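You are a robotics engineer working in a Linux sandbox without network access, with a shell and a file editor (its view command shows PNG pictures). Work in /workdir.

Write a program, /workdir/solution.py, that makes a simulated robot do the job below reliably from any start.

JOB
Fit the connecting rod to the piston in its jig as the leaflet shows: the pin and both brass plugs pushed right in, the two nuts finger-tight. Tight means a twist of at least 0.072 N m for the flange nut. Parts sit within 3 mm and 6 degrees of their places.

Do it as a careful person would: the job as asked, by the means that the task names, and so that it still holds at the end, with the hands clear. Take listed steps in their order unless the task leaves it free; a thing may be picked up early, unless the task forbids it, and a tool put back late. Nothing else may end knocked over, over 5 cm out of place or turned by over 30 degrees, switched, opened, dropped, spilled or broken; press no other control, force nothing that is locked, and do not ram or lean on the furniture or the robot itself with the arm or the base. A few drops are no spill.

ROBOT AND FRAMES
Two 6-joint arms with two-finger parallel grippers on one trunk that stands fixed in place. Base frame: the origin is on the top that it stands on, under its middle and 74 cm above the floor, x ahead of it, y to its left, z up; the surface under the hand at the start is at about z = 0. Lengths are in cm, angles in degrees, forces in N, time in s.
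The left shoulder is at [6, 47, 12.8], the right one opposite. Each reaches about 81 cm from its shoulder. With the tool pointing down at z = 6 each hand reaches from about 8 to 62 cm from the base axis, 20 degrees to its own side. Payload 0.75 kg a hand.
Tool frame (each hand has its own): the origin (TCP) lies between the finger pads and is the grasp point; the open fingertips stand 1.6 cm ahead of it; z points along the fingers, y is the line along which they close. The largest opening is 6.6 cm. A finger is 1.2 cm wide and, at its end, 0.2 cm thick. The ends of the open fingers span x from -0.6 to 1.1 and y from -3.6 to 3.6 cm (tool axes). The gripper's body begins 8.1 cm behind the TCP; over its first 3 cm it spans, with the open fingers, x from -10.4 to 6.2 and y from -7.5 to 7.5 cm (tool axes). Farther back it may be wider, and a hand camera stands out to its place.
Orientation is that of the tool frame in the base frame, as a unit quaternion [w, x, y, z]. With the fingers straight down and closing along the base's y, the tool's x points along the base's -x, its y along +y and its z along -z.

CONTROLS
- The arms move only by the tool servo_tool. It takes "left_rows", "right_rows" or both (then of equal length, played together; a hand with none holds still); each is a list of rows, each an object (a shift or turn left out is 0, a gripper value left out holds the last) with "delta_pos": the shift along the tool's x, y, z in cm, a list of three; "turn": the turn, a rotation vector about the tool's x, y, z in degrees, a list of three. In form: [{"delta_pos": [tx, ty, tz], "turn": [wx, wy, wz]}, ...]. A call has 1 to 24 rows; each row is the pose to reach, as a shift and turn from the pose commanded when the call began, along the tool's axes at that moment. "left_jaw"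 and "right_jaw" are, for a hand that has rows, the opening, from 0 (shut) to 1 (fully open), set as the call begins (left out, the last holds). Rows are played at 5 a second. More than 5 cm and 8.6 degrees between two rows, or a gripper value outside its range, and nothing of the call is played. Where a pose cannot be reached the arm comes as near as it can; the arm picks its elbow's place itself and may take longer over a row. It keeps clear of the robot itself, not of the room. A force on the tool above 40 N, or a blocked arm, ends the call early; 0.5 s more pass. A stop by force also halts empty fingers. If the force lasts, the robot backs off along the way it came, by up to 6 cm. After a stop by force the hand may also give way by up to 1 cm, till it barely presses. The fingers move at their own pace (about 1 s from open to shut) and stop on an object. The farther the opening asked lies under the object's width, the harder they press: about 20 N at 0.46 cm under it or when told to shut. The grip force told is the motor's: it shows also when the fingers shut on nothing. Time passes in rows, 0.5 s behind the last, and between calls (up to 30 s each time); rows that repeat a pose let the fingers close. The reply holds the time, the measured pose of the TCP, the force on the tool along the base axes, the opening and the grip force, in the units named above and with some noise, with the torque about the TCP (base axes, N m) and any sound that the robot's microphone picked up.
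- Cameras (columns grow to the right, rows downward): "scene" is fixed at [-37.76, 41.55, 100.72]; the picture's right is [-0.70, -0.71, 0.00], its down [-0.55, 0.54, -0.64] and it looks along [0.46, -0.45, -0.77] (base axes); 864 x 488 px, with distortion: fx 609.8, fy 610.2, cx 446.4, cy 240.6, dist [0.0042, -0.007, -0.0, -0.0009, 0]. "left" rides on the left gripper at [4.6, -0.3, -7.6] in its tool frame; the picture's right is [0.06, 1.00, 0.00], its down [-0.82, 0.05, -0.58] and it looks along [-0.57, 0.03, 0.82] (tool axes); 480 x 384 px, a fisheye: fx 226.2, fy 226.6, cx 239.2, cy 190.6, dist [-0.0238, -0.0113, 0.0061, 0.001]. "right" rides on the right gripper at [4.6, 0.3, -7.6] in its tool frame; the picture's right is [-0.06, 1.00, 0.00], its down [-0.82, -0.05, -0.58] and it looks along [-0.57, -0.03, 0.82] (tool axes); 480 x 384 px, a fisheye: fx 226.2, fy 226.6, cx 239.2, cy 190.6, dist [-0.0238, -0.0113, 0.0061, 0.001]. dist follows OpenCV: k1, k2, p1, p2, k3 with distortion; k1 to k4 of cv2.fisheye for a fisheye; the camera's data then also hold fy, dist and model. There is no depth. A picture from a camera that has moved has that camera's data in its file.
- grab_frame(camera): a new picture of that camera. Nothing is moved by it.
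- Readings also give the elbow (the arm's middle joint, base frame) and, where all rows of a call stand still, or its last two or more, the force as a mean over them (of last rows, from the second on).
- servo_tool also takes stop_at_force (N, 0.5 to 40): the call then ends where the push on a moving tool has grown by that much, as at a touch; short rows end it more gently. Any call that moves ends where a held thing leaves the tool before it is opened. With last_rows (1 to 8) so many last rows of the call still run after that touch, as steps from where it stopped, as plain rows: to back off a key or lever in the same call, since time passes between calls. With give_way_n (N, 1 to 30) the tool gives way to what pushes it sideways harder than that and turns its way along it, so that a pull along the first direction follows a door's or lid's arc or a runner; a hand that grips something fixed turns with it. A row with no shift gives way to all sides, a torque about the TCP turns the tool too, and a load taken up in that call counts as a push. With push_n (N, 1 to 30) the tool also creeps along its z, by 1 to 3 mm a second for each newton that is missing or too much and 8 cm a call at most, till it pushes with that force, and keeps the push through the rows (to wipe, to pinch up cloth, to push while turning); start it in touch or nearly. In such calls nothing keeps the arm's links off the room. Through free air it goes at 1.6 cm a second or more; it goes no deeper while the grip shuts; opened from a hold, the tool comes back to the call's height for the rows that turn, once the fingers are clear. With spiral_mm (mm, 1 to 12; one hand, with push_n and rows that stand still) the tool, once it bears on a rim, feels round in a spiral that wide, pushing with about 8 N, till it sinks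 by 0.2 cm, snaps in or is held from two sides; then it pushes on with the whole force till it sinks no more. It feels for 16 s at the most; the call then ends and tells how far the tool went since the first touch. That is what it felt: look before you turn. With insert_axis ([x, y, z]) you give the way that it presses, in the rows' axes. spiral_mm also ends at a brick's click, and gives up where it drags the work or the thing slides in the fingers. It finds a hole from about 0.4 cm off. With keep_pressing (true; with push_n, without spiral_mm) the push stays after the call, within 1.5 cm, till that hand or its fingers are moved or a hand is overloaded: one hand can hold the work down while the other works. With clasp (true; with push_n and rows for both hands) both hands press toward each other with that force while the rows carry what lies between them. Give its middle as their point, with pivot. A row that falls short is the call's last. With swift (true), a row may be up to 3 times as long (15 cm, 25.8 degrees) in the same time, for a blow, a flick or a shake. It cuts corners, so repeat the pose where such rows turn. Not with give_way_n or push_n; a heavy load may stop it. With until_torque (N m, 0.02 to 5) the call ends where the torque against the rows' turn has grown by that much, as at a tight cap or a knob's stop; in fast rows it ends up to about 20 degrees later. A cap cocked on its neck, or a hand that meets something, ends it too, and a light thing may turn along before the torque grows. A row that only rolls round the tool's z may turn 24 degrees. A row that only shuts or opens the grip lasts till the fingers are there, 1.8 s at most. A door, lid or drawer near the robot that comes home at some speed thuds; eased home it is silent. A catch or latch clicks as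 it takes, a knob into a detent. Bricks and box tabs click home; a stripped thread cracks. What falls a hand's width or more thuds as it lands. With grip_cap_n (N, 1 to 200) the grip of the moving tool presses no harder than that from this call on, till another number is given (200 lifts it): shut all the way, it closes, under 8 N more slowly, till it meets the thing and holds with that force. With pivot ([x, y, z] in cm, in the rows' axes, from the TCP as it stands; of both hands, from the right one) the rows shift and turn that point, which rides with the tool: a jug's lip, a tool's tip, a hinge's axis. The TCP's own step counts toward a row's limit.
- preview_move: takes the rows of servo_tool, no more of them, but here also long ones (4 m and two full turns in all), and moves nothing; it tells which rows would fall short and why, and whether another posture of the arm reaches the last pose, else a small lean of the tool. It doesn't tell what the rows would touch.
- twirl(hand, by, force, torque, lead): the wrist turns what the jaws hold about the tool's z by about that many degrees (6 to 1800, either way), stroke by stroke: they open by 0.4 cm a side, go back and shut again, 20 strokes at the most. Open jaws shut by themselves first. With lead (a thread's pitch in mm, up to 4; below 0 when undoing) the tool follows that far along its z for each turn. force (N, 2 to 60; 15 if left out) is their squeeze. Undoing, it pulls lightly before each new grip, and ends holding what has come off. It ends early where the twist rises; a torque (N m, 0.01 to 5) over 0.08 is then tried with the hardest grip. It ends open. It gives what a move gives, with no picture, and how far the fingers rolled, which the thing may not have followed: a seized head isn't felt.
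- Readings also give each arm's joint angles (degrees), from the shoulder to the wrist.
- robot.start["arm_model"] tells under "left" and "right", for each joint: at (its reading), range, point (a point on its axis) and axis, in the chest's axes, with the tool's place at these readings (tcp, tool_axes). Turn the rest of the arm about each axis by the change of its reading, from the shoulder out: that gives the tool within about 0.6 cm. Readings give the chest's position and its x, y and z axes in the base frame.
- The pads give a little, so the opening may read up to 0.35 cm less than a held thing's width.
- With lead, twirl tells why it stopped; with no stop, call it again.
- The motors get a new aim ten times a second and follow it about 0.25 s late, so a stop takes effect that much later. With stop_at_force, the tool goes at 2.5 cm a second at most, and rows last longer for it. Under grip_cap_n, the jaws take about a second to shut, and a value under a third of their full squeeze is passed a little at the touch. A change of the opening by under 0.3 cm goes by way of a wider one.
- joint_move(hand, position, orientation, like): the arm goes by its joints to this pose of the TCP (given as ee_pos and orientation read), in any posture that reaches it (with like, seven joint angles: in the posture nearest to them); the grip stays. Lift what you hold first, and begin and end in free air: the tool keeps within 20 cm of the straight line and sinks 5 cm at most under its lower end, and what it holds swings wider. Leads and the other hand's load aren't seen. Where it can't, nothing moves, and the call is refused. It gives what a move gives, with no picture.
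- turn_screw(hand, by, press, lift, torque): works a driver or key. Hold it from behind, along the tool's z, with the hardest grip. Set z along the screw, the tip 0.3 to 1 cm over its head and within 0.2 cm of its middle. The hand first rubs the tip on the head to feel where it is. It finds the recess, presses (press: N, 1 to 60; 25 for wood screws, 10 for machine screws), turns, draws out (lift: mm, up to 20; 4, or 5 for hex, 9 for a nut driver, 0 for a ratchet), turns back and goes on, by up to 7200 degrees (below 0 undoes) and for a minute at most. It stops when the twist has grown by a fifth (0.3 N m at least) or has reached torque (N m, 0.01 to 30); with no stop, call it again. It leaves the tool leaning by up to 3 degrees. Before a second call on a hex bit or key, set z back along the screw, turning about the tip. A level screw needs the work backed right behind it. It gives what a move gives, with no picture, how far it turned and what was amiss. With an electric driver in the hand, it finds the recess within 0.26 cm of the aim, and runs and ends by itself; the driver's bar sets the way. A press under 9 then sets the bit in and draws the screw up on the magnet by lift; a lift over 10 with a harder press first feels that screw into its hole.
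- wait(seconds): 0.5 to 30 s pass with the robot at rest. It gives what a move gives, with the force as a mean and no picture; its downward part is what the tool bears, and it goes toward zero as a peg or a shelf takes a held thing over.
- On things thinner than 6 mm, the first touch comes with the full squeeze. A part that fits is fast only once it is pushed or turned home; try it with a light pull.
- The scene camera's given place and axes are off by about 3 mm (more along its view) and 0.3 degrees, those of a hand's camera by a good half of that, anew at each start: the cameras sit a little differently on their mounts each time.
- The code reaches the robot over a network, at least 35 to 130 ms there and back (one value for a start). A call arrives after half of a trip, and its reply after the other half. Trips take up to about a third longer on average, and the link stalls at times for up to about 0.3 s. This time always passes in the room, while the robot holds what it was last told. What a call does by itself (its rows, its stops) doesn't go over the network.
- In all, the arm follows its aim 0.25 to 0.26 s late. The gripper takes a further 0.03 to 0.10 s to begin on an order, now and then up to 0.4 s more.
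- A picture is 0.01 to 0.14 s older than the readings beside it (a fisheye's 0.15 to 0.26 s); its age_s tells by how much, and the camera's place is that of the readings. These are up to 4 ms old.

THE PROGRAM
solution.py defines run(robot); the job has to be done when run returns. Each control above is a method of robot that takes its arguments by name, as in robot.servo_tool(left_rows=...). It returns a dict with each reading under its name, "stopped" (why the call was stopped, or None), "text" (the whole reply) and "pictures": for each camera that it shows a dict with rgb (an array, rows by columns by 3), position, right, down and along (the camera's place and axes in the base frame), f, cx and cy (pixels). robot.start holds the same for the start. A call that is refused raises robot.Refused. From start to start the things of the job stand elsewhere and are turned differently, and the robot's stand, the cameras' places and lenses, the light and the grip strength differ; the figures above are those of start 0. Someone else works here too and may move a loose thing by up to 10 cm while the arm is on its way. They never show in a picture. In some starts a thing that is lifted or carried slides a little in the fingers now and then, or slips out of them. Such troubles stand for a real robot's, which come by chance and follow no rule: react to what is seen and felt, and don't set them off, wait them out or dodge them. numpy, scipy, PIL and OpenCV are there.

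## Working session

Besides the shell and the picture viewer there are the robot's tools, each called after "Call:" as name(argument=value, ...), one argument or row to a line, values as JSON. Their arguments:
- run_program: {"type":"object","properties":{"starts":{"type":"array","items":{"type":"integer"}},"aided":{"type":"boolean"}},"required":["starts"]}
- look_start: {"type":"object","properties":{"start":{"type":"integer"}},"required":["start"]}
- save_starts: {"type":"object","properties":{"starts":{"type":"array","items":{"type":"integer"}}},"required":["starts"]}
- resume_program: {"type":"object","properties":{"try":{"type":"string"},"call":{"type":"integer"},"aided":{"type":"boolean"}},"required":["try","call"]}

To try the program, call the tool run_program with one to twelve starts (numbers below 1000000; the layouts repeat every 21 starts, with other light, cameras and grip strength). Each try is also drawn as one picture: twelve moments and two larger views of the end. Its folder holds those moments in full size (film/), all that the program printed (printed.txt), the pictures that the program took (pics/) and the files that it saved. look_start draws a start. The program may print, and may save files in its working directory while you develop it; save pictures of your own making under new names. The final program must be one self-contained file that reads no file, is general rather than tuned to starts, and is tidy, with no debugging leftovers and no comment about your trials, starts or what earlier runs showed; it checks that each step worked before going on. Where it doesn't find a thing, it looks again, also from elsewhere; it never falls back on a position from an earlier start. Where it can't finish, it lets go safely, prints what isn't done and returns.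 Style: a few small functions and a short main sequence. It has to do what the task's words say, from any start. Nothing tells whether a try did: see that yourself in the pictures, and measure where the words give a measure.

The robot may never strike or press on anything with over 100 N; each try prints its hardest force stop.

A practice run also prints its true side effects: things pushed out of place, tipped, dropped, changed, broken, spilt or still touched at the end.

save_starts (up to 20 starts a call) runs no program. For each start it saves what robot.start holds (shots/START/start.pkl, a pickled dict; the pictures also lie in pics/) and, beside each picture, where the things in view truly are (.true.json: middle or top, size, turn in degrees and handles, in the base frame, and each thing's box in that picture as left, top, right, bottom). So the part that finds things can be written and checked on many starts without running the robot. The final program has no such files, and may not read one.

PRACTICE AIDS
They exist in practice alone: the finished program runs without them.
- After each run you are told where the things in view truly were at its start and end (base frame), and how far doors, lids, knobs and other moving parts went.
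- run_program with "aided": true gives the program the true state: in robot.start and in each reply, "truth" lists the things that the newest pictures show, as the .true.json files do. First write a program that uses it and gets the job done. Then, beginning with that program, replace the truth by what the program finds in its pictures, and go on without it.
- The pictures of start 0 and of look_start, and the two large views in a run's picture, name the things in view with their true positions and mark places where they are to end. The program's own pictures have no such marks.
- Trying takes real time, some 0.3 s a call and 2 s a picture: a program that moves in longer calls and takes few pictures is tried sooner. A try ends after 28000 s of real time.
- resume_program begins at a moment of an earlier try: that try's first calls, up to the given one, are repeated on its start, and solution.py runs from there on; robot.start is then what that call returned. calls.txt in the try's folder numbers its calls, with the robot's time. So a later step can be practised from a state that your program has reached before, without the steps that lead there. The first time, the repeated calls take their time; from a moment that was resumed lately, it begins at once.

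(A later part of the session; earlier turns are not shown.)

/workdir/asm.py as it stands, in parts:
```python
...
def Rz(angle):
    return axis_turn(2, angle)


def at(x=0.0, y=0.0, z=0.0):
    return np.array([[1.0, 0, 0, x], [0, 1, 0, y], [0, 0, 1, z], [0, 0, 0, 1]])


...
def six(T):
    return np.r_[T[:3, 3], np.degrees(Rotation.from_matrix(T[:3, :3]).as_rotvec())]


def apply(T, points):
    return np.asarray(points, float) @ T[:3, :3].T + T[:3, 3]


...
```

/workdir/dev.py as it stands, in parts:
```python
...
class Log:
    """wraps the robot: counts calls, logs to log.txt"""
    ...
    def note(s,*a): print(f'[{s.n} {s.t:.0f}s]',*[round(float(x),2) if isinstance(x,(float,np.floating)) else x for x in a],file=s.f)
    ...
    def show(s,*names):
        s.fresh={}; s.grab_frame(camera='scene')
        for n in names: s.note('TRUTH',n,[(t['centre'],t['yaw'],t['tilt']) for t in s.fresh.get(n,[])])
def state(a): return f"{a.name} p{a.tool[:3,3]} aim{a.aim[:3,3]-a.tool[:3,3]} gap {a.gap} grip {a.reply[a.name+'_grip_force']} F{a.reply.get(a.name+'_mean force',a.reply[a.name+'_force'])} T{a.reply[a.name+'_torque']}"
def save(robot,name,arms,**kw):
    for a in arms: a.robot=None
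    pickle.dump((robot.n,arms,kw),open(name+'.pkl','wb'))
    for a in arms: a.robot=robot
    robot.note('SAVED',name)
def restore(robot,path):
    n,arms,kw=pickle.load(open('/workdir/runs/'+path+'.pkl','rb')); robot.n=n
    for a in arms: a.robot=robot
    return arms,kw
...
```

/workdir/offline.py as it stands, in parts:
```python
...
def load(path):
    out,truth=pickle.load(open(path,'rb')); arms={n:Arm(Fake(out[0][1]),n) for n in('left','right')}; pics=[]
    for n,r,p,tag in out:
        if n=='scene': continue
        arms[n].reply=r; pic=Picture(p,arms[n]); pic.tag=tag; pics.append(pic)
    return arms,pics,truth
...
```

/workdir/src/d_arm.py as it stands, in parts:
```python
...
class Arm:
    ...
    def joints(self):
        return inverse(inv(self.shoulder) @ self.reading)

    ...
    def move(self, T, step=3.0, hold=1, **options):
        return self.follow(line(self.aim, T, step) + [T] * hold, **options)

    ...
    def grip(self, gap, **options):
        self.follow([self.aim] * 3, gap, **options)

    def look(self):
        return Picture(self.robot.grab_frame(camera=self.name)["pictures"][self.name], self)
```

Call:
resume_program(
  try="019_start9",
  call=310,
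  aided=true,
)

```text
start 9: the program ran to its end; ended at 735 s after 408 calls; force stops 0; side effects: none; picture: runs/020_start9/film.png
truly, at the start (base frame, cm): connecting rod middle [34.3, 15.5, 9.0], turned -84.0 degrees; gudgeon pin middle [-0.1, 26.3, 0.8], turned 57.0 degrees; pin plug middle [4.4, 19.7, 0.7], turned -175.0 degrees; pin plug middle [15.5, 35.8, 0.7], turned 19.0 degrees; rod shell middle [23.0, 12.1, 0.8], turned -3.0 degrees; setting mandrel middle [27.4, -31.1, 1.7], turned 60.0 degrees; rod cap middle [33.4, 3.4, 1.1], turned -176.0 degrees; flange nut middle [5.6, -19.4, 0.5], turned -69.0 degrees; flange nut middle [1.1, -27.4, 0.5], turned 114.0 degrees; piston middle [16.0, 0.0, 7.1], turned -90.0 degrees; rod holder middle [34.3, 15.5, 6.1], turned -84.0 degrees; leaflet middle [45.2, -24.9, 13.3], turned -79.0 degrees; mandrel holder middle [21.0, -24.0, 1.1], turned -90.0 degrees; pin holder middle [13.2, 26.0, 1.1], turned -118.0 degrees; blue bench bin middle [59.0, 47.0, 3.8], turned -87.0 degrees; nut holder middle [9.0, -29.0, 0.9], turned -90.0 degrees
truly, at the end (base frame, cm): connecting rod middle [16.0, 0.0, 13.3], turned -90.0 degrees; pin plug middle [15.5, 35.8, 0.7], turned 19.0 degrees; setting mandrel middle [16.0, 0.0, 17.2], turned 90.0 degrees; rod cap middle [16.0, 0.0, 18.3], turned -90.0 degrees; flange nut middle [18.5, 0.0, 20.1], turned -39.0 degrees; flange nut middle [1.1, -27.4, 0.5], turned 114.0 degrees; mandrel holder middle [21.0, -24.0, 1.1], turned -90.0 degrees; pin holder middle [13.2, 26.0, 1.1], turned -118.0 degrees; leaflet middle [45.2, -24.9, 13.3], turned -79.0 degrees; nut holder middle [9.0, -29.0, 0.9], turned -90.0 degrees; rod holder middle [34.1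, 15.7, 6.1], turned -84.0 degrees; piston middle [16.0, 0.0, 7.1], turned -90.0 degrees
```

```bash
cd /workdir && cat runs/020_start9/log.txt | cut -c1-330 | grep -v '^left_\|^chest'; python - <<'E'
import pickle
o=pickle.load(open('runs/020_start9/prev.pkl','rb'))
for c,t in o[:8]: print(t[:700],'\n')
E
```

```text
[311 650s] !! twirl the twist at the wrist rose to the torque asked for ['fingers rolled: 0.0', 'strokes: 2', 'stopped: the twist at the wrist rose to the torque asked for']
[311 650s] right p[17.94  0.05 20.88] aim[ 0.88 -0.26  1.34] gap 3.08 grip 0.1 F[0.76, 2.58, 1.64] T[-0.03, 0.01, 0.03] [ -0.25   0.48  -1.4   -0.73  -0.27 111.18] [ 76.13  26.42  56.98  -0.82  96.57 -97.31] 32.51
[312 650s] TRUTH flange nut [([18.5, 0.0, 20.1], 84.0, 0), ([1.1, -27.4, 0.5], 114.0, 0)]
[312 650s] TRUTH rod cap [([16.0, 0.0, 18.3], -92.0, 0)]
[313 659s] !! twirl None ['fingers rolled: 120.0', 'strokes: 2']
[313 659s] right p[18.83  0.12 21.1 ] aim[ 0.   -0.33  1.13] gap 3.16 grip 0.0 F[0.36, -0.24, 0.73] T[0.03, -0.02, 0.03] [ 0.22 -0.14 -1.19  0.26 -1.05 -8.78] [75.16 26.91 55.76 -0.84 96.9  21.67] 64.6
[314 659s] TRUTH flange nut [([18.5, 0.0, 20.1], -39.0, 0), ([1.1, -27.4, 0.5], 114.0, 0)]
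[314 659s] TRUTH rod cap [([16.0, 0.0, 18.3], -90.0, 0)]
[315 660s] right p[18.78  0.07 24.15] aim[ 0.05  0.05 -0.06] gap 3.17 grip 0.1 F[-1.8, -5.3, -1.8] T[0.03, -0.06, -0.02]
[316 663s] right p[ 21.9  -33.    30.27] aim[ 0.1  -0.   -0.27] gap 3.17 grip 0.1 F[0.0, 2.1, 0.6] T[0.01, -0.06, -0.04]
[317 664s] right p[ 35.73 -21.92  22.42] aim[0.52 0.2  0.8 ] gap 3.17 grip 0.0 F[-2.5, -1.1, -1.1] T[0.01, 0.05, 0.06] [40.22 -0.05 91.44  0.05 80.05 -0.14]
[317 664s] time_s: 664.0
right_ee_pos: [35.72, -21.84, 22.32]
right_orientation: [0.07, -0.344, 0.936, 0.026]
right_force: [-2.5, -1.1, -1.1]
right_torque: [0.01, 0.05, 0.06]
right_gripper_width: 3.17
right_grip_force: 0.0
right_joint angles: [40.2, 0.1, 0.0, 91.3, 0.1, 80.1, -0.2]
right_elbow: [10.37, -42.96, 42.71]
[318 666s] right p[ 22.32 -32.74  29.9 ] aim[-0.32 -0.26  0.1 ] gap 3.17 grip 0.0 F[1.2, 0.9, 1.2] T[0.05, -0.01, -0.06]
[318 666s] 400 173.06
every row is in reach 

every row is in reach 

every row is in reach 

right hand would fall short: row 10, 11, 12, 13, 14 (row 10: the arm would meet the robot's body; short by 1.0 cm and 0.0 degrees; no clear posture reaches the last pose from here) 

every row is in reach 

right hand would fall short: row 12, 13, 14 (row 12: the arm would meet the robot's body; short by 0.4 cm and 0.0 degrees; no clear posture reaches the last pose from here; it does with the tool turned by [-24.0, 16.0, -8.0] degrees about the base axes) 

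right hand would fall short: row 12, 13, 14 (row 12: the arm would meet the robot's body; short by 1.5 cm and 0.0 degrees; no clear posture reaches the last pose from here; it does with the tool turned by [-30.0, -5.0, 0.0] degrees about the base axes) 

right hand would fall short: row 14 (row 14: the arm would meet the robot's body; short by 1.6 cm and 0.0 degrees; no clear posture reaches the last pose from here; it does with the tool turned by [-14.0, 1.0, -5.0] degrees about the base axes) 
```

```bash
cd /workdir
cat > solution.py <<'E'
import sys; sys.path.insert(0,'/workdir')
from dev import *
def roll(a,by,step=22,gap=None,hold=1,**kw):
    n=int(abs(by)/step)+1
    if gap is not None: kw[a.name+'_jaw']=gap/6.6
    a.reply=a.robot.servo_tool(**{a.name+'_rows':[{'turn':[0,0,by*min(i+1,n)/n]} for i in range(n+hold)]},**kw)
    a.sent=a.reading if a.reply['stopped'] else a.sent@Rz(by)
def run(robot):
    robot=Log(robot); note=robot.note
    arms,kw=restore(robot,'019_start9/nuton'); cal=kw['cal']; L,R=arms; J=cal.jig; goal,G=kw['goal'],kw['G']; pics=[]
    def st(tag): note(tag,state(R),apply(inv(goal)@R.tool,[0,0,1.6]),'q6',R.joints[5],'lag',six(inv(R.reading)@R.sent)[5])
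    t0=time.time(); st('start')
    roll(R,110,until_torque=.1); st('first'); robot.show('flange nut')
    R.move(at(z=.7)@R.aim); st('eased'); total=110
    for k in range(9):
        R.grip(2.3); roll(R,-240); st('back'); R.grip(0); st('grip')
        q=R.joints[5]; roll(R,240,until_torque=.1); total+=R.joints[5]-q; st(f'fwd {total:.0f}'); robot.show('flange nut','rod cap')
        if R.reply['stopped']: break
        R.move(at(z=-.083)@R.aim,hold=0)
    save(robot,'stop',arms,cal=cal,goal=goal,G=G); note(time.time()-t0)
    R.grip(2.3); roll(R,-60); st('back'); pics.append(R.look()); R.grip(0); st('grip'); robot.show('flange nut','rod cap')
    for k in range(7):
        roll(R,4,2,hold=3); st('slow'); robot.show('flange nut','rod cap')
    R.grip(2.3); robot.show('flange nut','rod cap'); pics.append(R.look())
E
```

```text
(no output)
```

Call:
resume_program(
  try="019_start9",
  call=301,
  aided=true,
)

```text
start 9: the program ran to its end; ended at 513 s after 54 calls; force stops 0; side effects: none; picture: runs/021_start9/film.png
truly, at the start (base frame, cm): connecting rod middle [34.3, 15.5, 9.0], turned -84.0 degrees; gudgeon pin middle [-0.1, 26.3, 0.8], turned 57.0 degrees; pin plug middle [4.4, 19.7, 0.7], turned -175.0 degrees; pin plug middle [15.5, 35.8, 0.7], turned 19.0 degrees; rod shell middle [23.0, 12.1, 0.8], turned -3.0 degrees; setting mandrel middle [27.4, -31.1, 1.7], turned 60.0 degrees; rod cap middle [33.4, 3.4, 1.1], turned -176.0 degrees; flange nut middle [5.6, -19.4, 0.5], turned -69.0 degrees; flange nut middle [1.1, -27.4, 0.5], turned 114.0 degrees; piston middle [16.0, 0.0, 7.1], turned -90.0 degrees; rod holder middle [34.3, 15.5, 6.1], turned -84.0 degrees; leaflet middle [45.2, -24.9, 13.3], turned -79.0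 degrees; mandrel holder middle [21.0, -24.0, 1.1], turned -90.0 degrees; pin holder middle [13.2, 26.0, 1.1], turned -118.0 degrees; blue bench bin middle [59.0, 47.0, 3.8], turned -87.0 degrees; nut holder middle [9.0, -29.0, 0.9], turned -90.0 degrees
truly, at the end (base frame, cm): connecting rod middle [16.0, 0.0, 13.3], turned -90.0 degrees; pin plug middle [15.5, 35.8, 0.7], turned 19.0 degrees; setting mandrel middle [16.0, 0.0, 17.2], turned 90.0 degrees; rod cap middle [16.0, 0.0, 18.3], turned -90.0 degrees; flange nut middle [18.6, 0.0, 20.2], turned 93.0 degrees; flange nut middle [1.1, -27.4, 0.5], turned 114.0 degrees; piston middle [16.0, 0.0, 7.1], turned -90.0 degrees; rod holder middle [34.1, 15.7, 6.1], turned -84.0 degrees; pin holder middle [13.2, 26.0, 1.1], turned -118.0 degrees; mandrel holder middle [21.0, -24.0, 1.1], turned -90.0 degrees; nut holder middle [9.0, -29.0, 0.9], turned -90.0 degrees; leaflet middle [45.2, -24.9, 13.3], turned -79.0 degrees
```

```bash
cd /workdir && cat runs/021_start9/log.txt | sed 's/, (\[1.1, -27.4, 0.5\], 114.0, 0)//; s/right p\[[^]]*\]//' | cut -c1-230
```

```text
[301 0s] start  aim[ 0.26 -0.21  0.26] gap 1.32 grip 25.7 F[0.7, 5.47, 3.95] T[-0.07, 0.05, -0.02] [ 0.01 -0.01 -0.13] q6 12.9 lag 0.54
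[302 440s] first  aim[ 0.27 -0.14  0.3 ] gap 1.35 grip 26.3 F[1.1, 2.2, -2.7] T[0.12, -0.03, 0.04] [-0.05 -0.04 -0.17] q6 122.79 lag 0.63
[303 440s] TRUTH flange nut [([18.6, -0.1, 20.7], 160.0, 0)]
[304 442s] eased  aim[ 0.3  -0.09  0.79] gap 1.19 grip 26.2 F[-2.4, -1.7, -11.6] T[0.22, -0.06, 0.04] [-0.13 -0.03  0.04] q6 122.82 lag 0.63
[306 446s] back  aim[ 0.15 -0.13  0.44] gap 2.31 grip 0.1 F[-0.2, 0.6, -0.8] T[0.06, 0.01, -0.05] [-0.   -0.15  0.38] q6 -116.28 lag -0.36
[307 448s] grip  aim[ 0.2  -0.12  0.44] gap 1.2 grip 25.8 F[-0.03, 1.71, -0.05] T[-0.08, 0.07, -0.05] [-0.04 -0.1   0.38] q6 -116.85 lag 0.21
[308 451s] fwd 350  aim[ 0.31 -0.18  0.54] gap 1.2 grip 26.1 F[0.2, 1.4, -0.2] T[0.16, -0.05, 0.04] [-0.03  0.03  0.29] q6 122.76 lag 0.74
[309 451s] TRUTH flange nut [([18.6, -0.1, 20.6], -79.0, 1)]
[309 451s] TRUTH rod cap [([16.0, 0.0, 18.3], -90.0, 1)]
[312 456s] back  aim[ 0.11 -0.06  0.46] gap 2.32 grip 0.1 F[-0.1, 0.6, -1.0] T[0.03, -0.05, -0.03] [-0.04 -0.21  0.28] q6 -116.37 lag -0.36
[313 458s] grip  aim[ 0.11 -0.14  0.46] gap 1.22 grip 26.1 F[0.86, 4.14, 0.69] T[-0.02, 0.05, -0.03] [ 0.03 -0.18  0.28] q6 -116.65 lag -0.01
[314 461s] fwd 589  aim[ 0.41 -0.24  0.49] gap 1.22 grip 25.6 F[-0.1, 4.5, 0.2] T[0.04, 0.1, 0.05] [-0.03  0.15  0.25] q6 122.86 lag 0.74
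[315 461s] TRUTH flange nut [([18.6, -0.1, 20.5], 40.0, 1)]
[315 461s] TRUTH rod cap [([16.0, -0.1, 18.4], -90.0, 1)]
[318 466s] back  aim[ 0.14 -0.    0.42] gap 2.33 grip 0.1 F[-0.4, -1.6, -1.9] T[0.03, -0.05, -0.06] [-0.11 -0.22  0.24] q6 -116.6 lag -0.13
[319 468s] grip  aim[ 0.19 -0.13  0.37] gap 1.22 grip 26.3 F[-0.34, -0.13, -0.34] T[-0.03, -0.03, -0.04] [-0.02 -0.1   0.29] q6 -116.65 lag -0.01
[320 471s] fwd 829  aim[ 0.36 -0.18  0.47] gap 1.22 grip 25.5 F[-0.8, 0.0, -2.1] T[0.16, -0.03, 0.06] [-0.07  0.07  0.19] q6 122.78 lag 0.74
[321 471s] TRUTH flange nut [([18.6, -0.1, 20.4], 161.0, 1)]
[321 471s] TRUTH rod cap [([16.0, -0.1, 18.4], -90.0, 1)]
[324 476s] back  aim[ 0.17 -0.07  0.28] gap 2.31 grip 0.1 F[-0.2, 2.0, 0.2] T[-0.05, 0.02, -0.04] [-0.06 -0.16  0.29] q6 -116.63 lag -0.01
[325 478s] grip  aim[ 0.21 -0.11  0.27] gap 1.2 grip 26.1 F[-0.05, 1.83, 0.25] T[0.07, 0.0, -0.02] [-0.04 -0.1   0.31] q6 -116.72 lag 0.1
[326 481s] fwd 1068  aim[ 0.27 -0.12  0.33] gap 1.2 grip 26.2 F[-0.8, -0.4, -0.3] T[0.07, -0.02, 0.03] [-0.07 -0.04  0.25] q6 122.54 lag 0.89
[327 481s] TRUTH flange nut [([18.6, -0.1, 20.3], -80.0, 1)]
[327 481s] TRUTH rod cap [([16.0, -0.1, 18.3], -90.0, 1)]
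[330 487s] back  aim[ 0.16 -0.03  0.29] gap 2.31 grip 0.0 F[-0.2, 0.9, -1.2] T[0.08, -0.01, 0.01] [-0.09 -0.19  0.2 ] q6 -116.42 lag -0.24
[331 488s] grip  aim[ 0.31 -0.09  0.21] gap 1.19 grip 25.9 F[-0.45, 1.21, -0.29] T[0.03, 0.0, -0.01] [-0.11 -0.02  0.29] q6 -116.73 lag 0.21
[332 491s] !! servo_tool stopped in row 12 (right hand): the held thing left the tool; the commanded pose is now the measured one ['stopped in row 12 (right hand): the held thing left the tool; the commanded pose is now the measur
[332 491s] fwd 1275  aim[0. 0. 0.] gap 0.0 grip 20.5 F[0.2, 0.9, 0.6] T[-0.04, 0.0, 0.01] [-0.08 -0.06  0.4 ] q6 90.2 lag 0.0
[333 491s] TRUTH flange nut [([18.6, 0.0, 20.2], 93.0, 0)]
[333 491s] TRUTH rod cap [([16.0, 0.0, 18.3], -90.0, 0)]
[333 491s] SAVED stop
[333 491s] 108.58
[335 495s] back  aim[-0.02 -0.05 -0.02] gap 2.31 grip 0.1 F[0.6, 2.3, 2.7] T[-0.04, 0.02, -0.07] [-0.03 -0.05  0.42] q6 28.97 lag 1.22
[337 496s] grip  aim[-0.    0.   -0.01] gap 0.03 grip 20.1 F[0.04, 0.29, 0.32] T[0.06, -0.05, 0.02] [-0.08 -0.06  0.41] q6 28.97 lag 1.22
[338 496s] TRUTH flange nut [([18.6, 0.0, 20.2], 93.0, 0)]
[338 496s] TRUTH rod cap [([16.0, 0.0, 18.3], -90.0, 0)]
[339 498s] slow  aim[-0.03 -0.01  0.07] gap 0.03 grip 20.7 F[1.32, 3.75, 3.72] T[-0.09, 0.03, 0.07] [-0.06 -0.08  0.33] q6 32.67 lag 1.51
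[340 498s] TRUTH flange nut [([18.6, 0.0, 20.2], 93.0, 0)]
[340 498s] TRUTH rod cap [([16.0, 0.0, 18.3], -90.0, 0)]
[341 500s] slow  aim[0.   0.11 0.04] gap 0.03 grip 20.1 F[-0.67, -2.65, -1.28] T[0.03, -0.02, 0.05] [-0.18 -0.12  0.35] q6 36.3 lag 1.85
[342 500s] TRUTH flange nut [([18.6, 0.0, 20.2], 93.0, 0)]
[342 500s] TRUTH rod cap [([16.0, 0.0, 18.3], -90.0, 0)]
[343 502s] slow  aim[0.   0.1  0.02] gap 0.03 grip 20.3 F[-0.4, -2.38, -1.22] T[0.02, -0.03, 0.04] [-0.17 -0.11  0.37] q6 40.31 lag 1.86
[344 502s] TRUTH flange nut [([18.6, 0.0, 20.2], 93.0, 0)]
[344 502s] TRUTH rod cap [([16.0, 0.0, 18.3], -90.0, 0)]
[345 504s] slow  aim[0.   0.09 0.01] gap 0.03 grip 20.7 F[-0.12, -0.23, 0.03] T[-0.01, -0.01, 0.04] [-0.17 -0.11  0.38] q6 44.37 lag 1.8
[346 504s] TRUTH flange nut [([18.6, 0.0, 20.2], 93.0, 0)]
[346 504s] TRUTH rod cap [([16.0, 0.0, 18.3], -90.0, 0)]
[347 506s] slow  aim[0.   0.09 0.01] gap 0.03 grip 20.4 F[0.23, 0.79, 0.46] T[-0.03, 0.01, 0.05] [-0.16 -0.11  0.38] q6 48.43 lag 1.77
[348 506s] TRUTH flange nut [([18.6, 0.0, 20.2], 93.0, 0)]
[348 506s] TRUTH rod cap [([16.0, 0.0, 18.3], -90.0, 0)]
[349 509s] slow  aim[0.   0.08 0.02] gap 0.03 grip 20.2 F[0.33, 0.94, 0.48] T[-0.07, 0.04, 0.05] [-0.16 -0.1   0.37] q6 52.27 lag 1.91
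[350 509s] TRUTH flange nut [([18.6, 0.0, 20.2], 93.0, 0)]
[350 509s] TRUTH rod cap [([16.0, 0.0, 18.3], -90.0, 0)]
[351 511s] slow  aim[-0.01  0.08  0.01] gap 0.03 grip 20.1 F[-0.55, -2.05, -1.08] T[0.07, 0.02, 0.06] [-0.15 -0.11  0.38] q6 56.46 lag 1.7
[352 511s] TRUTH flange nut [([18.6, 0.0, 20.2], 93.0, 0)]
[352 511s] TRUTH rod cap [([16.0, 0.0, 18.3], -90.0, 0)]
[354 512s] TRUTH flange nut [([18.6, 0.0, 20.2], 93.0, 0)]
[354 512s] TRUTH rod cap [([16.0, 0.0, 18.3], -90.0, 0)]
```

```bash
cd /workdir && ls && cat src/a_geometry.py src/b_shapes.py
```

```text
__pycache__
an1.py
an2.py
asm.py
build.py
cam.py
dev.py
fit_finger.py
fit_jig.py
fit_parts.py
geo.py
kin.py
lib0.py
offline.py
pics
runs
shapefit.py
sheet.py
shots
solution.py
src
start0
t1.py
t_cal.py
t_cal2.py
t_cal3.py
tmp
truth.pkl
v.py
"""Fit a connecting rod to a piston in its jig. Lengths are in cm, angles in degrees."""
import cv2
import numpy as np
from numpy.linalg import inv, norm
from scipy import ndimage
from scipy.optimize import least_squares
from scipy.spatial.transform import Rotation

cv2.setNumThreads(1)


def note(*words):
    pass


class Trouble(Exception):
    """A step did not go as planned."""


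# ---------------------------------------------------------------- poses

def axis_turn(axis, angle):
    c, s = np.cos(np.radians(angle)), np.sin(np.radians(angle))
    j, k = (axis + 1) % 3, (axis + 2) % 3
    T = np.eye(4)
    T[j, j], T[k, k], T[k, j], T[j, k] = c, c, s, -s
    return T


def Rx(angle):
    return axis_turn(0, angle)


def Ry(angle):
    return axis_turn(1, angle)


def Rz(angle):
    return axis_turn(2, angle)


def at(x=0.0, y=0.0, z=0.0):
    return np.array([[1.0, 0, 0, x], [0, 1, 0, y], [0, 0, 1, z], [0, 0, 0, 1]])


def pose(six):
    """The pose given by a shift and a rotation vector."""
    T = at(*six[:3])
    T[:3, :3] = cv2.Rodrigues(np.radians(np.asarray(six[3:], float)))[0]
    return T


def six(T):
    return np.r_[T[:3, 3], np.degrees(Rotation.from_matrix(T[:3, :3]).as_rotvec())]


def apply(T, points):
    return np.asarray(points, float) @ T[:3, :3].T + T[:3, 3]


def unit(v):
    return v / (norm(v, axis=-1, keepdims=True) + 1e-12)


def heading(v):
    return np.degrees(np.arctan2(v[1], v[0]))


def line(start, end, step=3.0):
    """Poses along the straight way from start to end."""
    d = six(inv(start) @ end)
    count = int(max(norm(d[:3]) / step, norm(d[3:]) / 7)) + 1
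    return [start @ pose(d * (i + 1) / count) for i in range(count)]


DOWN = Ry(180)


# ---------------------------------------------------------------- shapes of the things

def loft(loops, ends=True):
    """Triangles through closed loops, counter-clockwise about the way they advance."""
    loops = np.asarray(loops, float)
    k, m, _ = loops.shape
    corners = np.vstack([loops.reshape(-1, 3), loops[0].mean(0), loops[-1].mean(0)])
    faces = []
    for a in range(m):
        b = (a + 1) % m
        for i in range(0, (k - 1) * m, m):
            faces += [(i + a, i + b, i + m + b), (i + a, i + m + b, i + m + a)]
        if ends:
            faces += [(k * m, b, a), (k * m + 1, k * m - m + a, k * m - m + b)]
    return corners[np.array(faces)]


def circle(radius, z=0.0, sides=24):
    a = np.arange(sides) * 2 * np.pi / sides
    return np.c_[radius * np.cos(a), radius * np.sin(a), np.full(sides, z)]


def lathe(profile, sides=24, ends=True):
    return loft([circle(r, z, sides) for r, z in profile], ends)


def tube(inner, outer, z0, z1):
    return lathe([(inner, z0), (outer, z0), (outer, z1), (inner, z1), (inner, z0)], ends=False)


def prism(outline, z0, z1):
    return loft([np.c_[outline, np.full(len(outline), z)] for z in (z0, z1)])


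def taper(*levels):
    """A solid through rectangles, each given as (x0, x1, y0, y1, z)."""
    return loft([[(a, c, z), (b, c, z), (b, d, z), (a, d, z)] for a, b, c, d, z in levels])


def box(x0, x1, y0, y1, z0, z1):
    return taper((x0, x1, y0, y1, z0), (x0, x1, y0, y1, z1))


def plate(half_x, half_y, height, corner=0.6):
    a = np.radians([q * 90 + k * 22.5 for q in range(4) for k in range(5)])
    centres = np.repeat([(1, 1), (-1, 1), (-1, -1), (1, -1)], 5, 0) * [half_x - corner, half_y - corner]
    return prism(centres + corner * np.c_[np.cos(a), np.sin(a)], 0, height)


def arc(inner, outer, z0, z1, start, end):
    section = [(inner, 0, z0), (inner, 0, z1), (outer, 0, z1), (outer, 0, z0)]
    return loft([apply(Rz(a), section) for a in np.linspace(start, end, 13)])


def saddle(half, ys, lows, highs):
    return loft([[(-half, y, a), (-half, y, b), (half, y, b), (half, y, a)] for y, a, b in zip(ys, lows, highs)])


def moved(T, solids):
    return [apply(T, solid) for solid in solids]


def paired(*solids):
    return [*solids, *moved(Rz(180), solids)]


def posts(foot, top):
    """Two posts with the pockets that take the ears of the rod."""
    return paired(box(-0.7, 0.7, 3.16, 4.3, foot, top - 2), box(-1.49, 1.49, 3.07, 4.31, top - 2, top - 1.2),
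                  box(-1.49, 1.49, 3.55, 4.31, top - 1.2, top), box(1.25, 1.49, 3.07, 3.55, top - 1.2, top),
                  box(-1.49, -1.25, 3.07, 3.55, top - 1.2, top))


class Shape:
    """Solids, with sample points on the edges that a picture may show."""

    def __init__(self, solids, step=0.25):
        self.solids, self.faces = solids, np.vstack(solids)
        rows = []
        for solid in solids:
            normals = unit(np.cross(solid[:, 1] - solid[:, 0], solid[:, 2] - solid[:, 0]))
            unpaired = {}
            for face, normal in zip(solid.round(5), normals):
                for a, b in zip(face, np.roll(face, -1, 0)):
                    other = unpaired.pop((*b, *a), None)
                    if other is None:
                        unpaired[(*a, *b)] = normal
                    elif normal @ other < 0.9995:
                        n = int(norm(b - a) / step) + 1
                        rows += [(a + (b - a) * (i + 0.5) / n, (b - a) / n, normal, other) for i in range(n)]
        self.points, self.along, self.left, self.right = np.moveaxis(np.array(rows), 1, 0)
        self.sharp = (self.left * self.right).sum(1) < 0.75


def jig_solids():
    """The jig with the piston: x runs along the pin, the origin is on the bench."""
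    y = np.linspace(-1.4, 1.4, 5)
    boss = prism([*zip(np.sqrt(2.9 ** 2 - y * y), y), (1.04, 1.4), (1.04, -1.4)], 5.8, 8.7)
    bolts = [apply(at(5.5, side), lathe([(0.69, 1), (0.69, 1.69)], 12)) for side in (5.5, -5.5)]
    return [plate(6.6, 6.6, 1), lathe([(3.39, 1), (3.39, 5.8)], 32), *posts(1, 16.3),
            *paired(boss, arc(2.55, 2.9, 5.8, 9.4, 28.9, 151.1), *bolts)]


def rod_solids():
    """The origin is the centre of the big end, the studs point along z."""
    a = np.linspace(np.pi, 0, 13)
    big_end = saddle(0.95, [-3.5, *1.55 * np.cos(a), 3.5], np.full(15, -2.1), [0, *-1.55 * np.sin(a), 0])
    shank = taper(*[(-0.45, 0.45, -w, w, z) for w, z in ((0.57, -9), (0.73, -3.7), (1.35, -2.1))])
    return [big_end, shank, apply(at(z=-10) @ Ry(90), tube(0.81, 1.23, -0.83, 0.83)),
            *paired(apply(at(y=2.55), lathe([(0.35, 0), (0.35, 3.3)], 16)))]


def cap_solids():
    a = np.linspace(np.pi, 0, 13)
    y = np.r_[-1.82, 1.45 * np.cos(a), 1.82]
    return [saddle(0.85, y, np.r_[0, 1.45 * np.sin(a), 0], 2.27 - 0.09 * y * y),
            *paired(box(-0.92, 0.92, 1.82, 3.5, 0, 2.25), apply(at(y=2.55), lathe([(0.46, -0.01), (0.46, 2.26)], 12)))]


def finger_solids(gap):
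    return paired(apply(at(y=gap / 2), taper((-1.5, 1.5, 0, 3.4, -7.3), (-2.9, 2.7, 0.5, 3.1, -5.3),
                                             (-2.17, 1.92, 0.4, 2.63, -4), (-0.17, 0.8, 0, 0.22, 1.6))))


JIG = Shape(jig_solids(), 0.4)
ROD = Shape(rod_solids())
ROD_HOLDER = Shape(moved(at(z=-13), [plate(4.5, 4.8, 1.12), *posts(1.12, 12.1)]) + ROD.solids, 0.35)
PIN = Shape(moved(Ry(90), [tube(0.46, 0.8, -2, 2)]), 0.2)
PLUG = Shape(moved(Ry(90), [lathe([(0.8, -1), (0.8, -0.15), (0.44, -0.15), (0.44, 1)])]), 0.15)
SHELL = Shape(moved(Ry(90), [arc(1.4, 1.55, -0.95, 0.95, -90, 90)]), 0.15)
MANDREL = Shape(moved(Ry(90), [lathe([(1.7, -1.4), (1.7, -1.15), (1.4, -1.15), (1.4, 1.15), (1.7, 1.15), (1.7, 1.4)])]))
CAP = Shape(cap_solids(), 0.2)
NUT = Shape([lathe([(0.82, 0), (0.82, 0.15)]), lathe([(0.74, 0.15), (0.74, 1.05)], 6),
             lathe([(0.42, -0.01), (0.42, 1.06)], 12)], 0.15)
```

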